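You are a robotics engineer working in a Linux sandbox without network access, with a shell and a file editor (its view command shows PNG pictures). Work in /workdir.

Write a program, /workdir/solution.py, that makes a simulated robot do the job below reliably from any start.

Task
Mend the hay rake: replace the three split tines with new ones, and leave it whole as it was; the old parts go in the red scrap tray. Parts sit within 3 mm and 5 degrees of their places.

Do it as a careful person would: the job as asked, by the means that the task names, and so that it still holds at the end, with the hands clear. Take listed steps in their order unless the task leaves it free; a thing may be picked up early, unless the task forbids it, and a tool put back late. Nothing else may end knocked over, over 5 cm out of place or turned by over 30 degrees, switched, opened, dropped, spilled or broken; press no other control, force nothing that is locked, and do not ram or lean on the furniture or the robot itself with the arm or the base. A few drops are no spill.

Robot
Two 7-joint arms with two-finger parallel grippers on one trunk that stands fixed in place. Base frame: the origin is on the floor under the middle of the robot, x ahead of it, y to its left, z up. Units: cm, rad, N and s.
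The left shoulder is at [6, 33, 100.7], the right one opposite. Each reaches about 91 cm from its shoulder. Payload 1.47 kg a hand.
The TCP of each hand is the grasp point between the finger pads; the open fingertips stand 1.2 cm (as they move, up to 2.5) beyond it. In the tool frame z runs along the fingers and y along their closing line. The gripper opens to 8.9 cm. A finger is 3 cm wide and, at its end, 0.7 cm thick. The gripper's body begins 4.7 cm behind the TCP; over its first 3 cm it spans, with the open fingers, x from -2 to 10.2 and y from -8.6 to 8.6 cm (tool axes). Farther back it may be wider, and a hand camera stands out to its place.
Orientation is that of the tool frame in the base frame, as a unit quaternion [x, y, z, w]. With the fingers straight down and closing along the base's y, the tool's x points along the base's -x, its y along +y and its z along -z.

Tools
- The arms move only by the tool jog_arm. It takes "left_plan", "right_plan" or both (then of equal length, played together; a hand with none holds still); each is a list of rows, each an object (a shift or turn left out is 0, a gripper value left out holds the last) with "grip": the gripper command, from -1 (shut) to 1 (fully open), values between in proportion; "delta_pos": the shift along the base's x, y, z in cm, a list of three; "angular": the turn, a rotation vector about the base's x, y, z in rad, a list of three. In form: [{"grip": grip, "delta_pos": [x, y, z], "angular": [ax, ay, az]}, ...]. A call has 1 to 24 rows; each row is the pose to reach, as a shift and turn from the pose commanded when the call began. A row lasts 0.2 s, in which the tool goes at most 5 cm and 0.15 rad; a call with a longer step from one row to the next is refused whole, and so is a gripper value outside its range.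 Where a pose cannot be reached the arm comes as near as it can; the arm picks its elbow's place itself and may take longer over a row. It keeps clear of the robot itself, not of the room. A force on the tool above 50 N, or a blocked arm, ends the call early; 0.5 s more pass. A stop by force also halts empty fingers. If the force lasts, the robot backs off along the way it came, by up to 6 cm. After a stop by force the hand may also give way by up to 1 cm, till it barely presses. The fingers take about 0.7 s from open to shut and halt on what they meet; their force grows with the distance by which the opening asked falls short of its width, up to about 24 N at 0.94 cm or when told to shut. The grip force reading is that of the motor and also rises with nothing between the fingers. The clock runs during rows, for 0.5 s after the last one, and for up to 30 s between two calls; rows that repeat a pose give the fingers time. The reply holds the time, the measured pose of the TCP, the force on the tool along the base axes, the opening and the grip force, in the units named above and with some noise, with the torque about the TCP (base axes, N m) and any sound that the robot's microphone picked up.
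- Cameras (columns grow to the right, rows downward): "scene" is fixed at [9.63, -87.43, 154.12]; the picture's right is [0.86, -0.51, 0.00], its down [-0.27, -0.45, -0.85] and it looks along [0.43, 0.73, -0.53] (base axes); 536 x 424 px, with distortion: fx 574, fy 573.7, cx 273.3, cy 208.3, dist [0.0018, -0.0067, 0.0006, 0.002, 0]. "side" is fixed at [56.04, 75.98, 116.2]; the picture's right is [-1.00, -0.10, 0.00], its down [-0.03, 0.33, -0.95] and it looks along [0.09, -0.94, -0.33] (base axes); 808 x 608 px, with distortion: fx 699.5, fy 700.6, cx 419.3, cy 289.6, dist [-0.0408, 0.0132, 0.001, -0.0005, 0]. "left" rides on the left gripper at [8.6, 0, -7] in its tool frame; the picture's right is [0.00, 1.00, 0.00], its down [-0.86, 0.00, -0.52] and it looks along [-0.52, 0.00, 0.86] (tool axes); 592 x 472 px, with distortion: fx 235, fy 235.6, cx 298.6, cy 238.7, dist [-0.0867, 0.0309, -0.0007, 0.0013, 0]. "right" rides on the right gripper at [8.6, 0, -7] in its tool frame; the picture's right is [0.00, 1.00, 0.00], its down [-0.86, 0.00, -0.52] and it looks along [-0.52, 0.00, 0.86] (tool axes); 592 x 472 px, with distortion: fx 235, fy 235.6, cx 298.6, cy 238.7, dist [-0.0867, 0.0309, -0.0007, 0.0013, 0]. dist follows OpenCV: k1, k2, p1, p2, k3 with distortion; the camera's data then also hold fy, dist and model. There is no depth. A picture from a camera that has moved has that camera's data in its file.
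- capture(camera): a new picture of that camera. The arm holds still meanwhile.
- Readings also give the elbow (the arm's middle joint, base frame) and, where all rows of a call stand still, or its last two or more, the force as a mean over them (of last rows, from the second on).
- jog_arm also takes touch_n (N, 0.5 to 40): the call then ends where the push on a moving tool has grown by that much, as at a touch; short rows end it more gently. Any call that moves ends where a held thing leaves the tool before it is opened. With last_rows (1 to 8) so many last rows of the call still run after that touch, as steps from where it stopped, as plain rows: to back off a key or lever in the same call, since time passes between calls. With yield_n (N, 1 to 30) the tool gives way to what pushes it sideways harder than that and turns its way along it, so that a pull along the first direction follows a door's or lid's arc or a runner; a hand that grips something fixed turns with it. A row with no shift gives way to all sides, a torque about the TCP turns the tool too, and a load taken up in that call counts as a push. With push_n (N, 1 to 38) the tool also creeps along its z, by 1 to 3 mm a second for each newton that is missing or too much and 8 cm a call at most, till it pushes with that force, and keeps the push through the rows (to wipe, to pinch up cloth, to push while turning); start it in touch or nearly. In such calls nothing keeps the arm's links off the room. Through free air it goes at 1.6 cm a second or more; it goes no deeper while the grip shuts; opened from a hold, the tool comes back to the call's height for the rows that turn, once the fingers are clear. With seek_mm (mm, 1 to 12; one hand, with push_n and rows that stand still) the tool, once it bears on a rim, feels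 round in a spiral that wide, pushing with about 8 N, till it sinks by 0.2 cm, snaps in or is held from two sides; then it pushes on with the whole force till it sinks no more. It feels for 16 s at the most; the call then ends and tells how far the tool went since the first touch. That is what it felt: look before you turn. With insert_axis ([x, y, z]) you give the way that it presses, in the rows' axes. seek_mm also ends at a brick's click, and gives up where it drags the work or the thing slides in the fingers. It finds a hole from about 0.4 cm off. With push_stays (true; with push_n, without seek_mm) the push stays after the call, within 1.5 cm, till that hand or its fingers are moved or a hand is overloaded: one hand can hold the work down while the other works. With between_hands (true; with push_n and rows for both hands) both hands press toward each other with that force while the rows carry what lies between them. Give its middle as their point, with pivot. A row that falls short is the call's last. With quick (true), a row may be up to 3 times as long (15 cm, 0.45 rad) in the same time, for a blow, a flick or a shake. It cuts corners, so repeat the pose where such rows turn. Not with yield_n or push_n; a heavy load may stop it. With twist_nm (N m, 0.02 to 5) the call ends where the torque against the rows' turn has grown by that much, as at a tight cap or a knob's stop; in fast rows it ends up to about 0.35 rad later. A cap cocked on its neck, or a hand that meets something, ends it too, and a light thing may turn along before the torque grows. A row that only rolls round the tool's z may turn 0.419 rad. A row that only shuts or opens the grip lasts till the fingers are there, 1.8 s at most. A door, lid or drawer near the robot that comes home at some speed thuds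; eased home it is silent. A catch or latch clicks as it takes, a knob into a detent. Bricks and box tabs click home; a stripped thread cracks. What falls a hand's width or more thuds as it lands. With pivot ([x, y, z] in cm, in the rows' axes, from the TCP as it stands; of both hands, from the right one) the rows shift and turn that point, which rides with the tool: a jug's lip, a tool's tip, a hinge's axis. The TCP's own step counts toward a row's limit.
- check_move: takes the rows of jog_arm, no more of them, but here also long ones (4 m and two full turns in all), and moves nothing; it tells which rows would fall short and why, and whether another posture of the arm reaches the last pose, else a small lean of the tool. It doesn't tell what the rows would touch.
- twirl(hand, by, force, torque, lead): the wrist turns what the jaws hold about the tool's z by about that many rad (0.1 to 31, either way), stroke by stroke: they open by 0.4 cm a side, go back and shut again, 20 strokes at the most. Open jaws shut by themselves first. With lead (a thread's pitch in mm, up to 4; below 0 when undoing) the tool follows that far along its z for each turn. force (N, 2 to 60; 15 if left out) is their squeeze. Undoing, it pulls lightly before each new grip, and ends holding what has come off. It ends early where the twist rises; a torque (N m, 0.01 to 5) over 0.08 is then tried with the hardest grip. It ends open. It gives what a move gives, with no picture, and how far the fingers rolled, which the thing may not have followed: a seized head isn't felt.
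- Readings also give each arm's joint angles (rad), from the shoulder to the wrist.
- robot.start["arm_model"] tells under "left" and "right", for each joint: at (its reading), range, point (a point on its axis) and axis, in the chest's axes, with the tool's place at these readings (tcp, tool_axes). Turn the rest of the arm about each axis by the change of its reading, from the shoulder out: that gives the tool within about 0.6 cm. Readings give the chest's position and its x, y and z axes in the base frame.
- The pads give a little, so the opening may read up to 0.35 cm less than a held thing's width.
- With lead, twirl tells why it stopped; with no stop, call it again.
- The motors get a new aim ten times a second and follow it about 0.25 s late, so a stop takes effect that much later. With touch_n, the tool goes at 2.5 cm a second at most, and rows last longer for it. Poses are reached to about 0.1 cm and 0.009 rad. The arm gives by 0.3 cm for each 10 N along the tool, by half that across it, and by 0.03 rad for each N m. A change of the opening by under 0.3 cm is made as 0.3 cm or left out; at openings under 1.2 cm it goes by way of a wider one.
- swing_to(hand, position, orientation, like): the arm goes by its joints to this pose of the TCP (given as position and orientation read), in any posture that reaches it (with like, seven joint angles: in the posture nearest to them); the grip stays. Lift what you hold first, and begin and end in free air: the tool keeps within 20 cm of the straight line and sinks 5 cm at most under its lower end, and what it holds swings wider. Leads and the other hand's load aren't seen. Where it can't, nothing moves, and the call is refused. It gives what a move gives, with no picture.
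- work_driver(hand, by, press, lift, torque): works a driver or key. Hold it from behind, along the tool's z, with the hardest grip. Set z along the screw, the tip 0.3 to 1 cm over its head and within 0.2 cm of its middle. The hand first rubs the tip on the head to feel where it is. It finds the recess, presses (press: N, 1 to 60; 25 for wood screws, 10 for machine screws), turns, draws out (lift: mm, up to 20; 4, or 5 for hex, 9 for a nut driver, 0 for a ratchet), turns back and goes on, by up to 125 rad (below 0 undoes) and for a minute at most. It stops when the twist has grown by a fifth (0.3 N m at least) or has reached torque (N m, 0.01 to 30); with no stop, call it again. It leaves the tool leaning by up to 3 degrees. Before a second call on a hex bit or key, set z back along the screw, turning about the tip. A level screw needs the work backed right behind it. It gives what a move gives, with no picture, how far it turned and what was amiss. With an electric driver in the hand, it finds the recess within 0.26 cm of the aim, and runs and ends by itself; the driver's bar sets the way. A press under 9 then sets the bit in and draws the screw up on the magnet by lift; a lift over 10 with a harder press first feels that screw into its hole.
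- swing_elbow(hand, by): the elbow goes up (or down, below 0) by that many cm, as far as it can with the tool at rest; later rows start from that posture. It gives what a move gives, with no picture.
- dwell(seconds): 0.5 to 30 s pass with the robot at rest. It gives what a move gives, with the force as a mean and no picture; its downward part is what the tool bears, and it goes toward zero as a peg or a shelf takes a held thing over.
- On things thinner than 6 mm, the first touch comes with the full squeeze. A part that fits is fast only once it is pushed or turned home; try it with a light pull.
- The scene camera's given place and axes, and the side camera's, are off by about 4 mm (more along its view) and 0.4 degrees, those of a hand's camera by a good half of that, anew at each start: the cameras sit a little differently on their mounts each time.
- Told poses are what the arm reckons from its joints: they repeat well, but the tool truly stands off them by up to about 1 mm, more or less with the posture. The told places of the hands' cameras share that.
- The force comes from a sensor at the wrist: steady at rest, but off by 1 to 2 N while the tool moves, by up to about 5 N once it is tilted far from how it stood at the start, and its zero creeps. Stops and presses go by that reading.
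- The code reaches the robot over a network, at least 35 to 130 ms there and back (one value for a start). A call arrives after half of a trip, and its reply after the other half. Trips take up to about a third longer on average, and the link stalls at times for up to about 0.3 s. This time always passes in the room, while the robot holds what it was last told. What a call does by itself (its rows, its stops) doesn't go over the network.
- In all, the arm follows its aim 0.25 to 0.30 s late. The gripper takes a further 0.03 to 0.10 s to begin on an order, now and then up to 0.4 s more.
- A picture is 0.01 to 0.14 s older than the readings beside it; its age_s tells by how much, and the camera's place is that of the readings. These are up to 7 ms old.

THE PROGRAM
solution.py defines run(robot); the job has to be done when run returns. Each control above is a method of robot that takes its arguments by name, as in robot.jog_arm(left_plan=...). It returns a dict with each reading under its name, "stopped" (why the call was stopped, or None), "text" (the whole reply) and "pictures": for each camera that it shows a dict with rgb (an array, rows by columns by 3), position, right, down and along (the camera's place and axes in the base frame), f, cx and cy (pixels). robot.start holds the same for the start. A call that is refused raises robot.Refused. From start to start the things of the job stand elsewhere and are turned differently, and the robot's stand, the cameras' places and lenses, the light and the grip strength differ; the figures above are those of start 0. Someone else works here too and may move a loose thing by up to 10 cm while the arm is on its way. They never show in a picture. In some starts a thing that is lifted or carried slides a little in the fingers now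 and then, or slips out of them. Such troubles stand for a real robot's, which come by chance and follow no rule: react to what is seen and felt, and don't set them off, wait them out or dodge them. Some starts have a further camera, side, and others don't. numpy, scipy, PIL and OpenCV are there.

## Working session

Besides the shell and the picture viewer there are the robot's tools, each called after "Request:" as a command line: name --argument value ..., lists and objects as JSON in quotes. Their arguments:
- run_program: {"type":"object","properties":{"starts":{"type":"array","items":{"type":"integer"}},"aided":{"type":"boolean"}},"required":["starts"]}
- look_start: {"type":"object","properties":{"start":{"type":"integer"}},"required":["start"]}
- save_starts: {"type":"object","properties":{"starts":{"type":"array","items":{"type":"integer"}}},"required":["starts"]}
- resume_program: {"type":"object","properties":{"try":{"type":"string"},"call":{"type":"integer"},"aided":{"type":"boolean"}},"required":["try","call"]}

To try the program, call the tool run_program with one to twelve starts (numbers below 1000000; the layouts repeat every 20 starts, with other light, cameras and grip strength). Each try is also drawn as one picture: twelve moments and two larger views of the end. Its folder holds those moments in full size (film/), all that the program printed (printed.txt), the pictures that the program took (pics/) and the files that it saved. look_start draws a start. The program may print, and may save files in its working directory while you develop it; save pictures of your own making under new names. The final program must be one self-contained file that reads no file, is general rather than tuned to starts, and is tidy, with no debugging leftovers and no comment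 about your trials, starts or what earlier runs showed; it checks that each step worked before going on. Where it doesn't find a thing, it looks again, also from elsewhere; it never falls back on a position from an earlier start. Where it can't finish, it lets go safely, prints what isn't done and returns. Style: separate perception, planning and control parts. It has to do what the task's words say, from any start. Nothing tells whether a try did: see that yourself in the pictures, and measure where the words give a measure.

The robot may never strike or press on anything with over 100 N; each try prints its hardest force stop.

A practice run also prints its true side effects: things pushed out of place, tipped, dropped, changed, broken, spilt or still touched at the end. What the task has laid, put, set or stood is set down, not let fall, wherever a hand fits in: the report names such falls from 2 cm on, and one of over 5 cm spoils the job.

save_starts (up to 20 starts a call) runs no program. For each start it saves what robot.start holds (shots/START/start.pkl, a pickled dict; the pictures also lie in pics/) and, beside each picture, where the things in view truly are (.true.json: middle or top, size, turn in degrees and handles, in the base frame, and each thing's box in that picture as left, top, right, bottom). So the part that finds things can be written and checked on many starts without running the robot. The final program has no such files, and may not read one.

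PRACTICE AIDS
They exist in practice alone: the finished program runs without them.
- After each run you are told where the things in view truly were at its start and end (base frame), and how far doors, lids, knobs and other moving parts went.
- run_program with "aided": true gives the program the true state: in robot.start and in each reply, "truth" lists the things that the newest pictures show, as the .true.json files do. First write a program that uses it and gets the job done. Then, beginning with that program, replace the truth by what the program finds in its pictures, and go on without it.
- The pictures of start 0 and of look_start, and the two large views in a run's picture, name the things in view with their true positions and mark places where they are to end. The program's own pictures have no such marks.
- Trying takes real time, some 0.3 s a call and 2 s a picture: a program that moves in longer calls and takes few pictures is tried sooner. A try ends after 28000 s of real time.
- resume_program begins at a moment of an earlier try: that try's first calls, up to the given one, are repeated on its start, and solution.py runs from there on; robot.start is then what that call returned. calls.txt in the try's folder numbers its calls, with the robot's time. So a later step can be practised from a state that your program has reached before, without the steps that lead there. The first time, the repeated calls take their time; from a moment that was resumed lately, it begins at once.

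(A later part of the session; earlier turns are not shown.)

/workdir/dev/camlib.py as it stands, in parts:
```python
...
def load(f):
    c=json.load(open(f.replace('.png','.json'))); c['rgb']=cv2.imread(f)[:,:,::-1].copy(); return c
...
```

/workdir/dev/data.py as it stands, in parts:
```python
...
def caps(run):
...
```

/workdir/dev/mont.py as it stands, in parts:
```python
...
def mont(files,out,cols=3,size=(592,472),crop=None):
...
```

View /workdir/view/m.png

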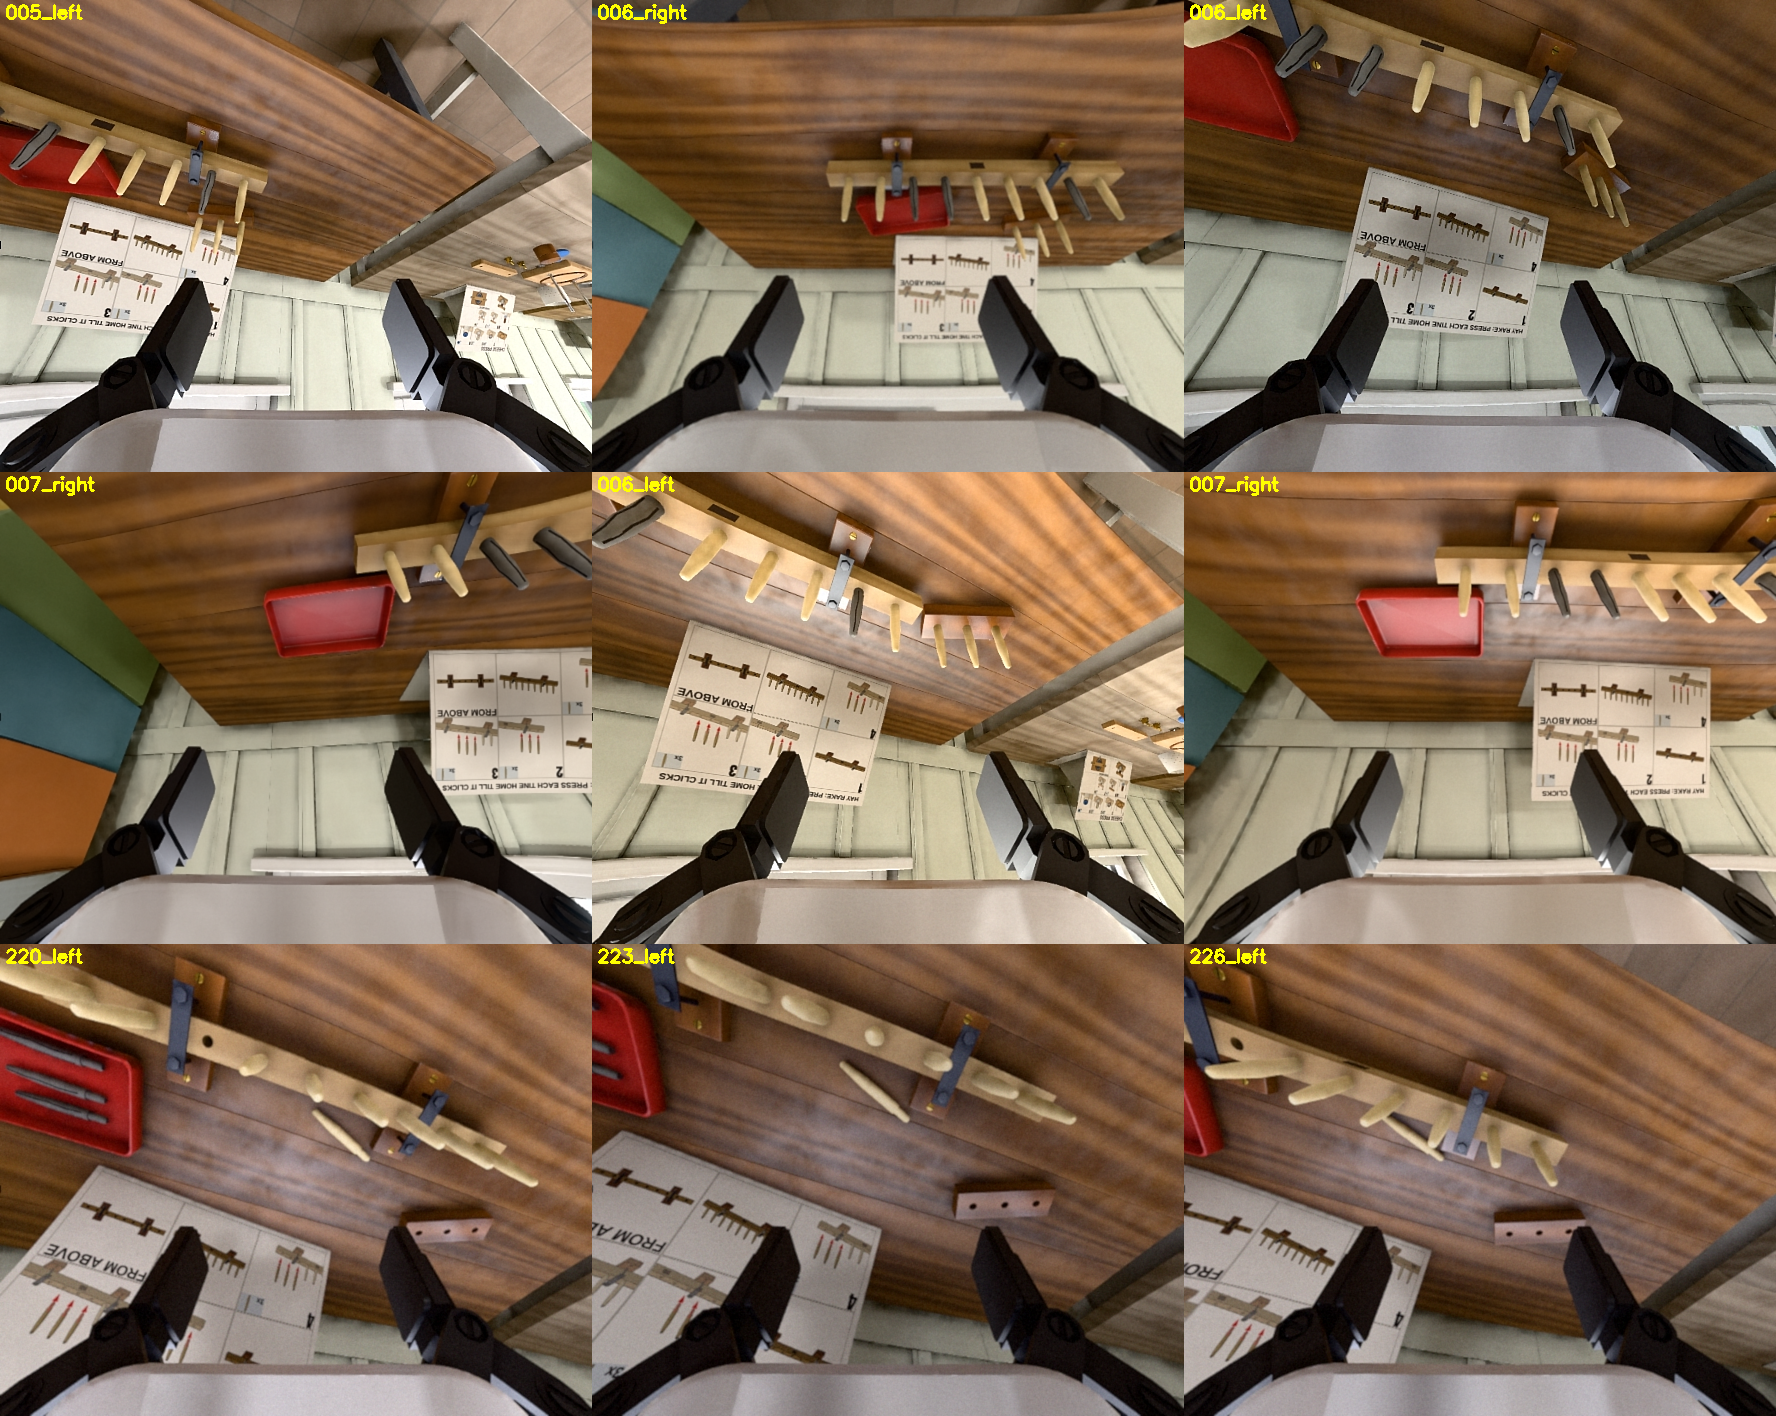

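```bash
cd /workdir/dev; ls -la; cat p0_head.py; cat p2_plan.py
```

```text
total 84
drwxr-xr-x 2 agent agent  4096 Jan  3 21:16 .
drwxr-xr-x 9 agent agent  4096 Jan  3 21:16 ..
-rw-r--r-- 1 agent agent  7068 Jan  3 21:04 a1.py
-rw-r--r-- 1 agent agent   925 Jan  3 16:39 camlib.py
-rw-r--r-- 1 agent agent   585 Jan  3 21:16 data.py
-rw-r--r-- 1 agent agent   693 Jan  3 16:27 e1.py
-rw-r--r-- 1 agent agent  1594 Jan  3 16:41 e2.py
-rw-r--r-- 1 agent agent   591 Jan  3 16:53 e3.py
-rw-r--r-- 1 agent agent  2574 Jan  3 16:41 explib.py
-rw-r--r-- 1 agent agent  3001 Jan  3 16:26 kin0.py
-rw-r--r-- 1 agent agent   622 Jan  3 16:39 mont.py
-rw-r--r-- 1 agent agent  4132 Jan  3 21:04 p0_head.py
-rw-r--r-- 1 agent agent 13625 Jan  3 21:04 p2_plan.py
-rw-r--r-- 1 agent agent  6108 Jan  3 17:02 p3_ctrl.py
-rw-r--r-- 1 agent agent  1354 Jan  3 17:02 t_plan.py
"""Mend the hay rake: pull the split tines, lay them in the red tray, press new ones home.

The file has four parts: perception (pictures -> places), planning (places -> hand poses),
control (hand poses -> robot calls) and the job, which ties them together and checks each step.
Units are cm, rad and N, in the robot's base frame.
"""
import itertools
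import math
from dataclasses import dataclass

import cv2
import numpy as np
from scipy import ndimage, optimize
from scipy.spatial.transform import Rotation

# ------------------------------------------------------------------ the parts and the workplace

BENCH_Z = 74.0
BENCH_X, BENCH_Y = (28.0, 98.0), (-56.0, 72.0)      # the area that is searched

TINE_LENGTH, TINE_RADIUS, TENON_LENGTH = 11.0, 0.7, 2.2
# A tine's outline, from the foot up: (height, radius).
TINE_OUTLINE = np.array([(0.0, 0.3), (0.25, 0.5), (2.19, 0.5), (2.2, 0.7), (7.2, 0.7),
                         (10.7, 0.4), (11.0, 0.22)])
HOLE_RADIUS = 0.55

RAKE_TINES, RAKE_PITCH, SPLIT_TINES = 9, 5.6, 3
BEAM_TOP, BEAM_HALF = BENCH_Z + 5.2, (25.2, 1.5)
RAKE_FOOT = BEAM_TOP - TENON_LENGTH
CLAMP_OFFSET = 2.5 * RAKE_PITCH

BLOCK_TOP, BLOCK_PITCH = BENCH_Z + 3.0, 5.0
BLOCK_FOOT = BLOCK_TOP - TENON_LENGTH

TRAY_FLOOR, TRAY_RIM = BENCH_Z + 0.4, BENCH_Z + 3.0
TRAY_OUTER, TRAY_INNER = (10.0, 6.5), (9.2, 5.7)     # half sizes

FULL_OPENING = 8.9
CAMERA_MOUNT = np.array([8.6, 0.0, -7.0])            # in the frame of the tool
HANDS = ("left", "right")
OUTWARD = {"left": 1.0, "right": -1.0}               # the sign of y on each hand's own side
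UP = np.array([0.0, 0.0, 1.0])
DEG = math.pi / 180


class Trouble(Exception):
    """A step did not work out; the message tells why."""


def unit(vector):
    vector = np.asarray(vector, float)
    return vector / np.linalg.norm(vector, axis=-1, keepdims=True)


def heading(angle):
    """The level unit vector at this angle from the base's x."""
    return np.array([math.cos(angle), math.sin(angle), 0.0])


def bearing(vector):
    return math.atan2(vector[1], vector[0])


def at_height(point, z):
    return np.array([point[0], point[1], z], float)


def turn(rotation_vector):
    return Rotation.from_rotvec(rotation_vector).as_matrix()


def turn_between(old, new):
    """The rotation vector that takes the axes `old` to the axes `new`."""
    return Rotation.from_matrix(new @ old.T).as_rotvec()


def tine_radius(height):
    return np.interp(height, *TINE_OUTLINE.T)


@dataclass
class Pose:
    """A place and axes (as columns) of the tool."""
    point: np.ndarray
    axes: np.ndarray

    def shifted(self, shift):
        return Pose(self.point + shift, self.axes)

    def backed(self, distance):
        return self.shifted(-distance * self.axes[:, 2])

    def raised_to(self, z):
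        return Pose(at_height(self.point, max(z, self.point[2])), self.axes)


@dataclass
class Tine:
    """A tine: the middle of its foot, and the direction from the foot to the tip."""
    foot: np.ndarray
    axis: np.ndarray
    split: bool = False

    def at(self, height):
        return self.foot + np.multiply.outer(height, self.axis)

    @property
    def middle(self):
        return self.at(TINE_LENGTH / 2)


@dataclass
class Oblong:
    """A long thing on the bench: its middle, and the bearing of its long side."""
    middle: np.ndarray
    angle: float

    @property
    def along(self):
        return heading(self.angle)

    @property
    def across(self):
        return heading(self.angle - math.pi / 2)

    def point(self, along, across, z):
        return (at_height(self.middle, 0) + np.multiply.outer(along, self.along)
                + np.multiply.outer(across, self.across) + np.multiply.outer(z, UP))

    def local(self, points):
        """Where points lie along and across the thing."""
        offset = np.asarray(points) - self.middle
        return np.stack([offset @ self.along, offset @ self.across], -1)


class Rake(Oblong):
    def seat(self, index):
        """A tine as it stands when it is home in the hole of that number."""
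        return Tine(self.point((index - RAKE_TINES // 2) * RAKE_PITCH, 0, RAKE_FOOT), UP)


# ------------------------------------------------------------------------------------ planning

TRAVEL_Z = 99.0          # at this height a hand and the tine in it pass over the rake
GRIP_OPENING, RELEASE_OPENING = 3.4, 2.2
PULL_TILT = 45 * DEG     # pulled at this slant, a tine can be laid down flat at the opposite one


def tool_axes(azimuth, tilt):
    """Fingers pointing down, swung by `tilt` toward `azimuth`; the camera is behind them."""
    return turn(azimuth * UP) @ turn([0, -tilt, 0]) @ np.diag([-1.0, 1.0, -1.0])


def finger_reach(opening):
    """How far the fingertips stand beyond the tool's point at this opening."""
    return 2.45 - 1.25 * (opening / FULL_OPENING) ** 3


class Kinematics:
    """One arm's joints, from the robot's own description of them."""

    def __init__(self, start, hand):
        model, chest = start["arm_model"][hand], np.array(start["chest position"])
        self.hand = hand
        self.zero, self.limits = np.array(model["at"]), np.array(model["range"])
        self.points, self.axes = np.array(model["point"]) + chest, unit(model["axis"])
        self.tool = Pose(np.array(model["tcp"]) + chest,
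                         Rotation.from_matrix(np.array(model["tool_axes"]).T).as_matrix())
        self.shoulder = self.points[0]

    def forward(self, angles):
        """The tool's pose, and each joint's place and axis, at these joint angles."""
        turns = turn(self.axes * (angles - self.zero)[:, None])
        rotation, shift, points, axes = np.eye(3), np.zeros(3), [], []
        for point, axis, own in zip(self.points, self.axes, turns):
            points.append(rotation @ point + shift)
            axes.append(rotation @ axis)
            shift = shift + rotation @ (point - own @ point)
            rotation = rotation @ own
        pose = Pose(rotation @ self.tool.point + shift, rotation @ self.tool.axes)
        return pose, np.array(points), np.array(axes)

    def solve(self, pose, roll):
        """Joint angles for a pose, elbow up, starting from this roll of the wrist; or None."""
        swing = bearing(pose.point - self.shoulder) * self.axes[0][2]
        angles = np.array([swing, 0.5, 0.0, 1.8, 0.0, 1.0, roll])
        for step in range(50):
            now, points, axes = self.forward(angles)
            error = np.r_[pose.point - now.point, 30 * turn_between(now.axes, pose.axes)]
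            if step > 8 and np.linalg.norm(error) < 0.1:
                return angles
            jacobian = np.vstack([np.cross(axes, now.point - points).T, 30 * axes.T])
            wish = np.zeros(7)
            wish[2] = -0.3 * angles[2] * (step < 12)
            change = wish + jacobian.T @ np.linalg.solve(jacobian @ jacobian.T + np.eye(6),
                                                         error - jacobian @ wish)
            change *= min(1.0, 0.4 / (np.abs(change).max() + 1e-9))
            angles = np.clip(angles + change, self.limits[:, 0] + 0.1, self.limits[:, 1] - 0.1)
        return None

    def posture(self, pose, rolls=(-1.8,)):
        """The easiest posture for a pose, as (strain, joint angles); no angles if out of reach."""
        best = (math.inf, None)
        for roll in rolls:
            angles = self.solve(pose, roll)
            if angles is None:
                continue
            _, points, _ = self.forward(angles)
            upper, fore = unit(points[3] - points[1]), unit(points[5] - points[3])
            bend = math.acos(np.clip(upper @ fore, -1, 1))
            room = np.minimum(angles - self.limits[:, 0], self.limits[:, 1] - angles).min()
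            strain = (6 * max(0, 0.9 - bend) + 6 * max(0, 0.45 - room)
                      + 4 * max(0, 0.5 - angles[5]) + 0.5 * abs(angles[2])
                      + 3 * (angles[6] * roll < -2))
            if bend > 0.35 and strain < best[0]:
                best = (strain, angles)
        return best


def hand_boxes(opening):
    """The hand as boxes in the tool's frame: rows of (low corner, high corner)."""
    half, tip = opening / 2, finger_reach(opening)
    boxes = [((-1.5, -half - 3.5, -4.7), (1.5, half + 3.5, tip - 5.3)),           # links
             ((-2.6, -half - 5.3, -10), (2.6, half + 5.3, -4.7)),                 # body
             ((-4.6, -5.5, -27), (4.6, 5.5, -10)),                                # wrist
             ((0, -2.4, -13), (10.8, 2.4, -4.7))]                                 # camera
    for thick, low, high in ((0.7, 1.2, 0), (1.3, 4.3, 1.2), (2.4, 5.3, 4.3)):    # fingers
        boxes.append(((-1.5, half, tip - low), (1.5, half + thick, tip - high)))
        boxes.append(((-1.5, -half - thick, tip - low), (1.5, -half, tip - high)))
    return np.array(boxes, float)


def balls(points, radius):
    points = np.reshape(points, (-1, 3))
    return np.c_[points, np.full(len(points), radius)]


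def tine_balls(tine):
    heights = np.linspace(0.5, TINE_LENGTH - 0.4, 12)
    return np.c_[tine.at(heights), tine_radius(heights)]


def rake_balls(rake, filled):
    """The beam, its two clamps and the tines in the holes `filled`, as balls (x, y, z, radius)."""
    parts = [tine_balls(rake.seat(index)) for index in filled]
    along = np.linspace(0.7 - BEAM_HALF[0], BEAM_HALF[0] - 0.7, 50)
    for across, z in itertools.product((-0.9, 0.9), (BEAM_TOP - 0.7, BEAM_TOP - 2.5)):
        parts.append(balls(rake.point(along, across, z), 0.75))
    for clamp in (-CLAMP_OFFSET, CLAMP_OFFSET):
        parts.append(balls(rake.point(clamp, np.linspace(-3.6, 3.6, 9), BEAM_TOP + 0.1), 0.85))
        for side in (-1.4, 0, 1.4):
            parts.append(balls(rake.point(clamp + side, np.linspace(-5.3, 5.3, 9), BENCH_Z + 1), 1.1))
    return np.vstack(parts)


def rim_points(tray, half, z, count=20):
    steps = np.linspace(-1, 1, count)
    return np.vstack([tray.point(steps * half[0], side * half[1], z) for side in (-1, 1)]
                     + [tray.point(side * half[0], steps * half[1], z) for side in (-1, 1)])


def tray_balls(tray):
    half = np.add(TRAY_OUTER, TRAY_INNER) / 2
    return np.vstack([balls(rim_points(tray, half, z), 0.4) for z in (TRAY_RIM - 0.4, TRAY_RIM - 1.6)])


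def clearance(poses, opening, obstacles):
    """The least gap between the hand, at any of these poses, and the obstacles."""
    boxes, least = hand_boxes(opening), math.inf
    for pose in poses:
        local = ((obstacles[:, :3] - pose.point) @ pose.axes)[:, None]
        outside = np.maximum(np.maximum(boxes[:, 0] - local, local - boxes[:, 1]), 0)
        least = min(least, (np.linalg.norm(outside, axis=2).min(1) - obstacles[:, 3]).min())
        rise = boxes[:-6] * pose.axes[2]
        least = min(least, pose.point[2] + rise.min(1).sum(1).min() - BENCH_Z)
    return least


def crowding(gap, wanted=1.2):
    """What a narrow gap costs; one that is too narrow rules the pose out."""
    return math.inf if gap < 0.15 else 3 * max(0.0, wanted - gap)


def ranked(options):
    """The things of (cost, thing) pairs that are possible at all, cheapest first."""
    return [thing for cost, thing in sorted(options, key=lambda pair: pair[0]) if cost < math.inf]


def pull_pose(seat, azimuth):
    """The slanted grip round the straight part of a tine that stands in the rake."""
    return Pose(at_height(seat.foot, BEAM_TOP + 4.3) - 1.1 * heading(azimuth),
                tool_axes(azimuth, PULL_TILT))


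def plan_pull(arm, rake, index, obstacles):
    """Azimuths from which this arm can pull a tine, as (cost, azimuth)."""
    options = []
    for offset in np.arange(-36, 37, 12) * DEG:
        azimuth = bearing(rake.across) + offset
        pose = pull_pose(rake.seat(index), azimuth)
        cost = crowding(clearance([pose, pose.backed(2), pose.shifted(3 * UP)], GRIP_OPENING, obstacles))
        if cost < math.inf:
            cost += abs(offset) + max(arm.posture(pose)[0], arm.posture(pose.raised_to(TRAVEL_Z))[0])
        options.append((cost, azimuth))
    return options


def segment_gap(first, second):
    """The least distance between the axes of two tines."""
    heights = np.linspace(0, TINE_LENGTH, 12)
    return np.linalg.norm(first.at(heights)[:, None] - second.at(heights), axis=2).min()


def plan_lay(arm, tray, held, lying, obstacles):
    """Poses that lay a held tine (given in the tool's frame) flat in the tray, as (cost, pose)."""
    tilt = math.atan2(-held.axis[0], -held.axis[2]) - math.pi / 2
    options = []
    for side, skew in itertools.product((0, math.pi), np.array([0, -20, 20, -40, 40]) * DEG):
        axes = tool_axes(tray.angle + side + skew, tilt)
        drop = finger_reach(1.4) * math.cos(tilt) + 1.5 * abs(math.sin(tilt))
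        strain = None
        for along, across in itertools.product((0, -2.4, 2.4), (-2.9, -1.5, 0, 1.5, 2.9)):
            point = tray.point(along, across, 0) - axes @ held.middle
            pose = Pose(at_height(point, TRAY_FLOOR + drop), axes)
            tine = Tine(at_height(pose.point + axes @ held.foot, TRAY_FLOOR + TINE_RADIUS),
                        axes @ held.axis)
            if (np.abs(tray.local(tine.at([0, TINE_LENGTH]))) > np.subtract(TRAY_INNER, 1.1)).any():
                continue
            if strain is None:
                strain = max(arm.posture(pose)[0], arm.posture(pose.shifted(12 * UP))[0])
            gap = clearance([pose, pose.shifted(3 * UP)], RELEASE_OPENING, obstacles)
            nearest = min([segment_gap(tine, other) for other in lying], default=math.inf)
            cost = (strain + crowding(gap, 0.4) + 2 * abs(skew) + 0.1 * abs(along)
                    - 0.15 * abs(across) + 4 * max(0.0, 2.8 - nearest))
            options.append((cost, pose))
    return options


def pick_pose(tine, azimuth, tilt):
    """The grip from above round the straight part of a standing spare tine."""
    axes = tool_axes(azimuth, tilt)
    return Pose(tine.at(6.6) - axes[:, 2] * (1.0 - 0.9 * math.sin(tilt)), axes)


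def held_in(pose, tine):
    """A tine in the frame of the tool."""
    return Tine((tine.foot - pose.point) @ pose.axes, tine.axis @ pose.axes, tine.split)


def upright_pose(held, foot, azimuth):
    """The pose that stands a held tine upright with its foot at that point."""
    axes = tool_axes(azimuth, math.atan2(-held.axis[0], -held.axis[2]))
    return Pose(foot - axes @ held.foot, axes)


def plan_insert(arm, seat, held, obstacles):
    """Azimuths from which this arm can set a held tine into its seat, as (cost, azimuth)."""
    options = []
    outward = bearing(seat.foot - arm.shoulder)
    for offset in np.arange(20, 111, 10) * DEG:
        azimuth = outward + OUTWARD[arm.hand] * offset
        pose = upright_pose(held, seat.foot, azimuth)
        cost = crowding(clearance([pose, pose.shifted(2 * UP)], RELEASE_OPENING + 0.6, obstacles))
        if cost < math.inf:
            cost += (0.5 * abs(offset - 40 * DEG)
                     + max(arm.posture(pose)[0], arm.posture(pose.raised_to(TRAVEL_Z))[0]))
        options.append((cost, azimuth))
    return options


def plan_pick(arm, tine, seat, around_tine, around_seat):
    """Grips for a standing spare that also suit its seat, as (cost, (azimuth, tilt))."""
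    options = []
    outward = bearing(tine.foot - arm.shoulder)
    for tilt in np.array([0, 12, 24, 36]) * DEG:
        held = held_in(pick_pose(tine, 0, tilt), tine)
        later = min(cost for cost, _ in plan_insert(arm, seat, held, around_seat))
        for offset in np.arange(20, 111, 10) * DEG:
            azimuth = outward + OUTWARD[arm.hand] * offset
            pose = pick_pose(tine, azimuth, tilt)
            cost = later + crowding(clearance([pose, pose.shifted(2 * UP), pose.shifted(5 * UP)],
                                              GRIP_OPENING, around_tine))
            if cost < math.inf:
                cost += (3 * tilt + 0.5 * abs(offset - 40 * DEG)
                         + max(arm.posture(pose)[0], arm.posture(pose.raised_to(TRAVEL_Z))[0]))
            options.append((cost, (azimuth, tilt)))
        if min(cost for cost, _ in options) < 1.0:
            break
    return options


def plan_press(arm, seat):
    """The pose with the shut fingertips on a seated tine's tip, as (cost, pose).

    A loaded arm gives away from its shoulder, so the fingers' broad side is laid that way.
    """
    azimuth = bearing(seat.foot - arm.shoulder) + OUTWARD[arm.hand] * 28 * DEG
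    pose = Pose(seat.at(TINE_LENGTH + finger_reach(0)), tool_axes(azimuth, 0))
    return max(arm.posture(pose)[0], arm.posture(pose.shifted(6 * UP))[0]), pose


def survey_pose(hand, y, azimuth):
    """A pose high over the bench's near edge, looking across it; y and azimuth count outward."""
    side = OUTWARD[hand]
    return Pose(np.array([41.0, side * y, 107.0]), tool_axes(side * azimuth, 28 * DEG))


def rest_pose(hand):
    side = OUTWARD[hand]
    return Pose(np.array([38.0, side * 44.0, 108.0]), tool_axes(side * 55 * DEG, 0))


def plan_looks(arm, target):
    """Three poses, a little apart, whose camera looks steeply down on a point of the bench."""
    azimuth = bearing(target - arm.shoulder) + OUTWARD[arm.hand] * 30 * DEG
    options = []
    for tilt in np.array([0, 15, 30]) * DEG:
        axes, poses = tool_axes(azimuth, tilt), []
        sight = axes @ [-math.sin(19 * DEG), 0, math.cos(19 * DEG)]
        camera = axes @ CAMERA_MOUNT
        point = target - camera - sight * (TRAVEL_Z + camera[2] - target[2]) / -sight[2]
        for ahead, aside in ((-2, -8), (4, 0), (-2, 8)):
            poses.append(Pose(point + ahead * heading(azimuth) + aside * axes[:, 1], axes))
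        options.append((3 * tilt + max(arm.posture(pose)[0] for pose in poses), poses))
    return options
```

```bash
cd /workdir/dev; cat p3_ctrl.py; cat a1.py; cat data.py; cat camlib.py; cat mont.py; ls /workdir/data; nproc; free -g
```

```text
# ------------------------------------------------------------------------------------- control

MAX_ROWS, ROW_TURN = 24, 0.12


class Station:
    """The robot's calls, with its newest readings and what it has heard."""

    def __init__(self, robot):
        self.robot, self.readings, self.sounds = robot, robot.start, []

    def call(self, name, **arguments):
        reply = getattr(self.robot, name)(**arguments)
        if "left_position" in reply:
            self.readings = reply
        self.sounds += [line for line in reply["text"].splitlines() if line.startswith("heard")]
        return reply

    def heard(self, word):
        return any(word in sound for sound in self.sounds)

    def view(self, camera):
        return View(camera, self.call("capture", camera=camera)["pictures"][camera])


class Arm(Kinematics):
    """One arm and its gripper."""

    def __init__(self, station, hand):
        super().__init__(station.robot.start, hand)
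        self.station = station

    def reading(self, name):
        return self.station.readings[f"{self.hand}_{name}"]

    @property
    def pose(self):
        return Pose(np.array(self.reading("position")),
                    Rotation.from_quat(self.reading("orientation")).as_matrix())

    @property
    def opening(self):
        return self.reading("grip_width")

    @property
    def holds(self):
        return 0.5 < self.opening < 1.7 and self.reading("grasp_force") > 8

    def view(self):
        return self.station.view(self.hand)

    def jog(self, rows, **options):
        """Plays rows; returns why they were stopped, if they were."""
        return self.station.call("jog_arm", **{f"{self.hand}_plan": rows}, **options)["stopped"]

    def force(self):
        """The steady force on the tool."""
        self.jog([{"delta_pos": [0, 0, 0]}] * 3)
        return np.array(self.reading("contact_force"))

    def set_opening(self, opening):
        grip = float(np.clip(2 * opening / FULL_OPENING - 1, -1, 1))
        self.jog([{"grip": grip}] * 3)

    def shift(self, shift, step=2.0, **options):
        count = min(MAX_ROWS, max(1, math.ceil(np.linalg.norm(shift) / step)))
        rows = [{"delta_pos": (np.asarray(shift) * (row + 1) / count).tolist()} for row in range(count)]
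        return self.jog(rows, **options)

    def row_to(self, pose):
        now = self.pose
        return {"delta_pos": (pose.point - now.point).tolist(),
                "angular": turn_between(now.axes, pose.axes).tolist()}

    def is_at(self, pose, within=0.6):
        now = self.pose
        return (np.linalg.norm(pose.point - now.point) < within
                and np.linalg.norm(turn_between(now.axes, pose.axes)) < 0.06)

    def can_follow(self, poses):
        rows = [self.row_to(pose) for pose in poses]
        try:
            return "short" not in self.station.call("check_move", **{f"{self.hand}_plan": rows})["text"]
        except self.station.robot.Refused:
            return False

    def follow(self, poses, step=3.0, **options):
        """Goes in straight lines through poses; returns why it was stopped, if it was."""
        path = [self.pose]
        for pose in poses:
            start = path[-1]
            shift, rotation = pose.point - start.point, turn_between(start.axes, pose.axes)
            count = max(1, math.ceil(max(np.linalg.norm(shift) / step, np.linalg.norm(rotation) / ROW_TURN)))
            path += [Pose(start.point + shift * part, turn(rotation * part) @ start.axes)
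                     for part in np.arange(1, count + 1) / count]
        for first in range(1, len(path), MAX_ROWS):
            if not self.is_at(path[first - 1], 1.0):
                return "the arm fell short"
            stopped = self.jog([self.row_to(pose) for pose in path[first:first + MAX_ROWS]], **options)
            if stopped:
                return stopped
        return None

    def go(self, *poses, step=3.0, **options):
        """Goes through poses, and makes sure that it has come to the last one."""
        stopped = self.follow(poses, step, **options)
        if stopped or not self.is_at(poses[-1]):
            raise Trouble(f"the {self.hand} hand did not get there ({stopped or 'it fell short'})")

    def settle(self, pose):
        """Takes out what small error is left at a pose."""
        for _ in range(3):
            if np.linalg.norm(pose.point - self.pose.point) < 0.07:
                break
            self.go(pose)

    def swing(self, pose, angles):
        """Goes by the joints into a given posture; False if the robot will not."""
        try:
            self.station.call("swing_to", hand=self.hand, position=pose.point.tolist(),
                              orientation=Rotation.from_matrix(pose.axes).as_quat().tolist(),
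                              like=angles.tolist())
        except self.station.robot.Refused:
            return False
        return self.is_at(pose)

    def travel(self, pose, then=(), rolls=(-1.8,)):
        """Goes up, over everything and down to a pose, in a posture that can go on to `then`."""
        lifted, above = self.pose.raised_to(TRAVEL_Z), pose.raised_to(TRAVEL_Z)
        if self.can_follow([lifted, above, pose, *then]):
            return self.go(lifted, above, pose)
        self.go(lifted)
        hub = self.hub(above)
        for way in ([hub], [self.hub(lifted), hub]):
            if self.can_follow([*way, above, pose, *then]):
                return self.go(*way, above, pose)
        self.follow([self.hub(lifted)])
        angles = self.posture(hub, rolls)[1]
        if angles is None or not self.swing(hub, angles) or not self.can_follow([above, pose, *then]):
            raise Trouble(f"the {self.hand} arm finds no way there")
        return self.go(above, pose)

    def hub(self, pose):
        """The same bearing as a pose, but high up and at an easy distance from the shoulder."""
        offset = at_height(pose.point - self.shoulder, 0)
        distance = np.clip(np.linalg.norm(offset), 40.0, 50.0)
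        return Pose(at_height(self.shoulder + distance * unit(offset), TRAVEL_Z + 9), pose.axes)


class View:
    def __init__(s,*a): pass
LOG=open('log.txt','w')
def log(*a): print(*a,file=LOG,flush=True)
def hook(st):
    orig=st.call
    def call(name,**k):
        r=orig(name,**k)
        h='left' if ('left_plan' in k or k.get('hand')=='left') else 'right'
        if name=='check_move':
            if 'short' in r['text']: log('   check',r['text'])
        elif name!='capture':
            log(f"   {name[:3]} {h[0]} t={r['clock']} p={r[h+'_position']} F={r[h+'_contact_force']} w={r[h+'_grip_width']} g={r[h+'_grasp_force']} q={np.round(r[h+'_joint angles'],1).tolist()} {r['stopped'] or ''} {[l for l in r['text'].splitlines() if l.startswith('heard')] or ''}")
        else:
            st.truth=r['truth']; st.n+=1
            log('   cap',k['camera'],st.n)
            json.dump(dict(camera=k['camera'],truth=r['truth'],readings={a:b for a,b in st.readings.items() if a.startswith(('left_','right_','clock'))}),open(f'cap{st.n:03d}.json','w'))
        return r
    st.call=call; st.n=0
import json
def search(st,a):
    t=at_height(a.pose.point,BENCH_Z); a.set_opening(FULL_OPENING); st.call('dwell',seconds=2)
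    for p in ranked(plan_looks(a,t))[0]:
        a.travel(p); a.view()
    st.view('scene')
    log('LOOSE',t,[x for x in st.truth if 'tine' in x['name'] and x.get('tilt',0)>3])
def run(robot):
    st=Station(robot); hook(st)
    L,R=Arm(st,'left'),Arm(st,'right')
    if robot.start['clock']>1: return search(st,L)
    try: work(robot,st,L,R)
    except Trouble as e:
        log('TROUBLE',e); search(st,L if 'the left' in str(e) else R)
def work(robot,st,L,R):
    known={}
    def tr():
        T=st.truth
        return T
    T=robot.start['truth']
    rk=np.array(sorted({tuple(t['centre']) for t in T if 'tine' in t['name'] and t['centre'][2]>82},key=lambda c:c[1]))
    rake=Rake(at_height(rk.mean(0),0),bearing(rk[-1]-rk[0]))
    W=dict(tray=None,sp=[])
    def update(T):
        for t in T:
            if 'top' in t:
                n=Oblong(at_height(t['top'],0),t['yaw']*DEG)
                if W['tray'] is not None and np.linalg.norm(n.middle-W['tray'].middle)>0.3: log('TRAY MOVED',W['tray'],n)
                W['tray']=n
        sp=[Tine(at_height(c,BLOCK_FOOT),UP) for c in {tuple(t['centre']) for t in T if t['name']=='ash tine' and abs(t['centre'][2]-80.3)<0.3}]
        if sp:
            if W['sp'] and any(min(np.linalg.norm(a.foot-b.foot) for b in W['sp'])>0.3 for a in sp): log('SPARES CHANGED',[a.foot for a in W['sp']],[a.foot for a in sp])
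            W['sp']=sp
        W['lying']=[Tine(np.array(t['centre'])-5.5*heading(t['yaw']*DEG+math.pi/2),heading(t['yaw']*DEG+math.pi/2)) for t in T if t['name']=='split tine' and t['centre'][2]<77]
    def look(a): a.view(); update(st.truth)
    def inhand(a,tag):
        c=[t for t in st.truth if 'tine' in t['name'] and 'block' not in t['name']]
        t=min(c,key=lambda t:np.linalg.norm(t['centre']-a.pose.point))
        log('INHAND',tag,np.round((t['centre']-a.pose.point)@a.pose.axes,2),t['tilt'],t['yaw'],a.opening)
    update(T)
    for a,y,az in ((L,22,20),(R,16,5)):
        p=survey_pose(a.hand,y,az*DEG); a.go(a.pose.raised_to(107))
        log('swing',a.swing(p,a.posture(p)[1]))
    look(L);look(R)
    R.go(survey_pose('right',28,25*DEG)); L.go(survey_pose('left',10,0))
    look(L);look(R)
    L.travel(rest_pose('left'))
    filled=set(range(9))
    for i in (2,3,7):
        obs=rake_balls(rake,filled-{i})
        o=plan_pull(R,rake,i,obs); az=ranked(o)[0]; log('PULL',i,np.round(o,2).tolist())
        g=pull_pose(rake.seat(i),az)
        R.set_opening(GRIP_OPENING)
        R.travel(g.backed(7).shifted(7*UP),then=[g.backed(5),g]); look(R)
        R.go(g.backed(5)); look(R)
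        R.go(g,step=1,touch_n=8); R.settle(g); R.set_opening(0)
        st.sounds.clear(); peak=0
        for k in range(14):
            R.jog([{'delta_pos':[0,0,0.12]}]*3); peak=max(peak,-R.reading('contact_force')[2])
            if st.sounds: break
        log('PEAK pull',i,peak,st.sounds,R.reading('grasp_force'))
        R.shift(3*UP,0.5); look(R); inhand(R,'pulled')
        if not R.holds: raise Trouble('the %s lost'%('left' if len(W['lying'])==3 else 'right'))
        filled.discard(i); held=held_in(g,rake.seat(i))
        for rep in range(2):
            tray=W['tray']; obs=np.vstack([rake_balls(rake,filled),tray_balls(tray)])
            o=plan_lay(R,tray,held,W['lying'],obs); p=ranked(o)[0]; log('LAY',min(c for c,_ in o),tray.local(p.point),bearing(p.axes[:,2])/DEG)
            if rep==0: R.travel(p.shifted(15*UP),then=[p]); look(R); inhand(R,'tray')
        R.go(p.shifted(15*UP),p.shifted(2.5*UP)); look(R); inhand(R,'low')
        R.shift(-3.5*UP,0.2,touch_n=3); R.set_opening(RELEASE_OPENING); R.shift(13*UP); look(R)
    R.travel(rest_pose('right'))
    for i in (7,3,2):
        look(L)
        seat=rake.seat(i); around=rake_balls(rake,filled)
        def plan():
            o=[]
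            for s in W['sp']:
                ob=np.vstack([around]+[tine_balls(x) for x in W['sp'] if x is not s])
                o+=[(c,(s,g)) for c,g in plan_pick(L,s,seat,ob,around)]
            s,(az,tilt)=ranked(o)[0]; log('PICK',min(c for c,_ in o),s.foot,az/DEG,tilt/DEG); return s,az,tilt
        s,az,tilt=plan(); g=pick_pose(s,az,tilt); L.set_opening(GRIP_OPENING)
        L.travel(g.shifted(14*UP),then=[g]); look(L)
        s,az,tilt=plan(); g=pick_pose(s,az,tilt)
        L.travel(g.shifted(8*UP),then=[g]) if not L.is_at(g.shifted(14*UP)) else L.go(g.shifted(8*UP)); look(L)
        L.go(g,step=1,touch_n=6); L.settle(g); look(L); L.set_opening(0); held=held_in(L.pose,s)
        L.shift(4*UP,0.5); look(L); inhand(L,'picked')
        if not L.holds: raise Trouble('the %s lost'%('left' if len(W['lying'])==3 else 'right'))
        o=plan_insert(L,seat,held,around); az=ranked(o)[0]; log('INSERT',np.round(o,2).tolist())
        p=upright_pose(held,seat.foot,az)
        L.travel(p.shifted(9*UP),then=[p]); look(L); inhand(L,'over')
        L.go(p.shifted(5*UP)); look(L); inhand(L,'near')
        L.settle(p.shifted(2.8*UP)); st.sounds.clear()
        L.shift(-3.2*UP,0.2,touch_n=8); log('DEPTH',L.pose.point[2]-p.point[2])
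        if L.pose.point[2]-p.point[2]>0.6:
            L.jog([{'delta_pos':[0,0,0]}]*2,push_n=10,seek_mm=5,insert_axis=[0,0,-1]); log(st.readings['text']); log('DEPTH2',L.pose.point[2]-p.point[2])
        L.set_opening(RELEASE_OPENING+0.6); L.shift(9*UP); look(L)
        filled.add(i)
        c,pp=plan_press(L,seat); log('PRESS',c)
        if c>3:
            L.travel(rest_pose('left')); A=R; c,pp=plan_press(R,seat)
        else: A=L
        A.set_opening(0); A.travel(pp.shifted(1*UP)); A.settle(pp.shifted(1*UP)); A.shift(-1.5*UP,0.1,touch_n=4)
        for k in range(14):
            if st.heard('snap') or A.reading('contact_force')[2]>40: break
            A.jog([{'delta_pos':[0,0,-0.2]}]*3)
        log('PEAK press',i,A.reading('contact_force'),st.sounds,np.round(A.pose.point-pp.point,2))
        A.shift(6*UP)
        if A is R: R.travel(rest_pose('right'))
    L.travel(survey_pose('left',10,0)); look(L)
import glob,json,cv2,numpy as np,os
def caps(run):
    d=f'/workdir/data/{run}'
    pics=sorted(f for f in glob.glob(d+'/pics/*.png') if not os.path.basename(f).startswith('000'))
    out=[]
    for k,f in enumerate(pics):
        j=f'{d}/cap{k+1:03d}.json'
        m=json.load(open(j)) if os.path.exists(j) else {}
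        m['file']=f; m['camera']=f.split('_')[-1][:-4]; out.append(m)
    return out
def picture(m):
    c=json.load(open(m['file'].replace('.png','.json'))); c['rgb']=cv2.imread(m['file'])[:,:,::-1].copy(); return c
RUNS=[f'007_start{s}' for s in (20,22,27,32,35,38)]
import json,cv2,numpy as np
def load(f):
    c=json.load(open(f.replace('.png','.json'))); c['rgb']=cv2.imread(f)[:,:,::-1].copy(); return c
def KR(c): return np.array([[c['f'],0,c['cx']],[0,c['fy'],c['cy']],[0,0,1]]),np.array([c['right'],c['down'],c['along']])
def proj(c,P):
    K,R=KR(c); X=(np.array(P,float).reshape(-1,3)-c['position'])@R.T
    return cv2.projectPoints(X,np.zeros(3),np.zeros(3),K,np.array(c['dist'],float))[0].reshape(-1,2)
def ray(c,uv):
    K,R=KR(c); x=cv2.undistortPoints(np.array(uv,float).reshape(-1,1,2),K,np.array(c['dist'],float)).reshape(-1,2)
    return np.c_[x,np.ones(len(x))]@R
def plane(c,o,a,b,ra,rb,k):
    A,B=np.meshgrid(np.arange(ra[0],ra[1],1/k),np.arange(rb[1],rb[0],-1/k))
    P=np.array(o)+A[...,None]*np.array(a)+B[...,None]*np.array(b)
    uv=proj(c,P).reshape(*A.shape,2).astype(np.float32)
    return cv2.remap(c['rgb'][:,:,::-1].copy(),uv[...,0],uv[...,1],cv2.INTER_CUBIC)
import sys,cv2,numpy as np
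def mont(files,out,cols=3,size=(592,472),crop=None):
    ims=[]
    for f in files:
        im=cv2.imread(f)
        if crop: im=im[crop[1]:crop[3],crop[0]:crop[2]]
        im=cv2.resize(im,size,interpolation=cv2.INTER_AREA if im.shape[1]>size[0] else cv2.INTER_CUBIC)
        cv2.putText(im,f.split('/')[-1][:-4],(5,18),0,0.6,(0,255,255),2); ims.append(im)
    while len(ims)%cols: ims.append(np.zeros_like(ims[0]))
    cv2.imwrite(out,np.vstack([np.hstack(ims[i:i+cols]) for i in range(0,len(ims),cols)]))
if __name__=='__main__':
    mont(sys.argv[2:],'/workdir/view/m.png',int(sys.argv[1]))
006_start1
007_start20
007_start22
007_start27
007_start32
007_start35
007_start38
2
               total        used        free      shared  buff/cache   available
Mem:               3           0           3           0           0           3
Swap:              0           0           0
```

```bash
cd /workdir/dev; python -c "
from data import *; from mont import mont
C=caps('007_start20')
mont([C[i]['file'] for i in (0,1,2,3,4,5,6,7,8)],'/workdir/view/m.png',3)
mont([C[i]['file'] for i in (9,23,24,25,26,27,28,29,46)],'/workdir/view/m2.png',3)
print(C[0]['truth'][:4]); print(json.load(open(C[0]['file'].replace('.png','.json'))))
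"; ls /workdir/runs; ls /workdir/shots/0 /workdir/shots/0/pics
```

```text
[{'name': 'ash tine', 'centre': [62.9, 19.7, 82.5], 'size': [1.4, 1.4, 11.0], 'yaw': -94.0, 'tilt': 0, 'foot_top_z': [77.0, 88.0]}, {'name': 'ash tine', 'centre': [79.2, 21.6, 80.3], 'size': [1.4, 1.4, 11.0], 'yaw': -78.0, 'tilt': 0, 'foot_top_z': [74.8, 85.8]}, {'name': 'ash tine', 'centre': [62.1, 8.5, 82.5], 'size': [1.4, 1.4, 11.0], 'yaw': -94.0, 'tilt': 0, 'foot_top_z': [77.0, 88.0]}, {'name': 'ash tine', 'centre': [61.7, 2.9, 82.5], 'size': [1.4, 1.4, 11.0], 'yaw': -94.0, 'tilt': 0, 'foot_top_z': [77.0, 88.0]}]
{'position': [30.76, 18.32, 109.2], 'right': [-0.3445, 0.9388, -0.0002], 'down': [0.4828, 0.1775, 0.8576], 'along': [0.8051, 0.2954, -0.5144], 'f': 235.0, 'cx': 298.6, 'cy': 238.7, 'fy': 235.6, 'dist': [-0.0867, 0.0309, -0.0007, 0.0013, 0], 'model': 'radial', 'age_s': 0.089}
002_start4
003_start4
004_start4
005_start0
005_start1
005_start14
005_start19
005_start3
005_start8
006_start1
007_start20
007_start22
007_start27
007_start32
007_start35
007_start38
/workdir/shots/0:
pics
start.pkl

/workdir/shots/0/pics:
000_left.json
000_left.png
000_left.true.json
000_right.json
000_right.png
000_right.true.json
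000_scene.json
000_scene.png
000_scene.true.json
000_side.json
000_side.png
000_side.true.json
```

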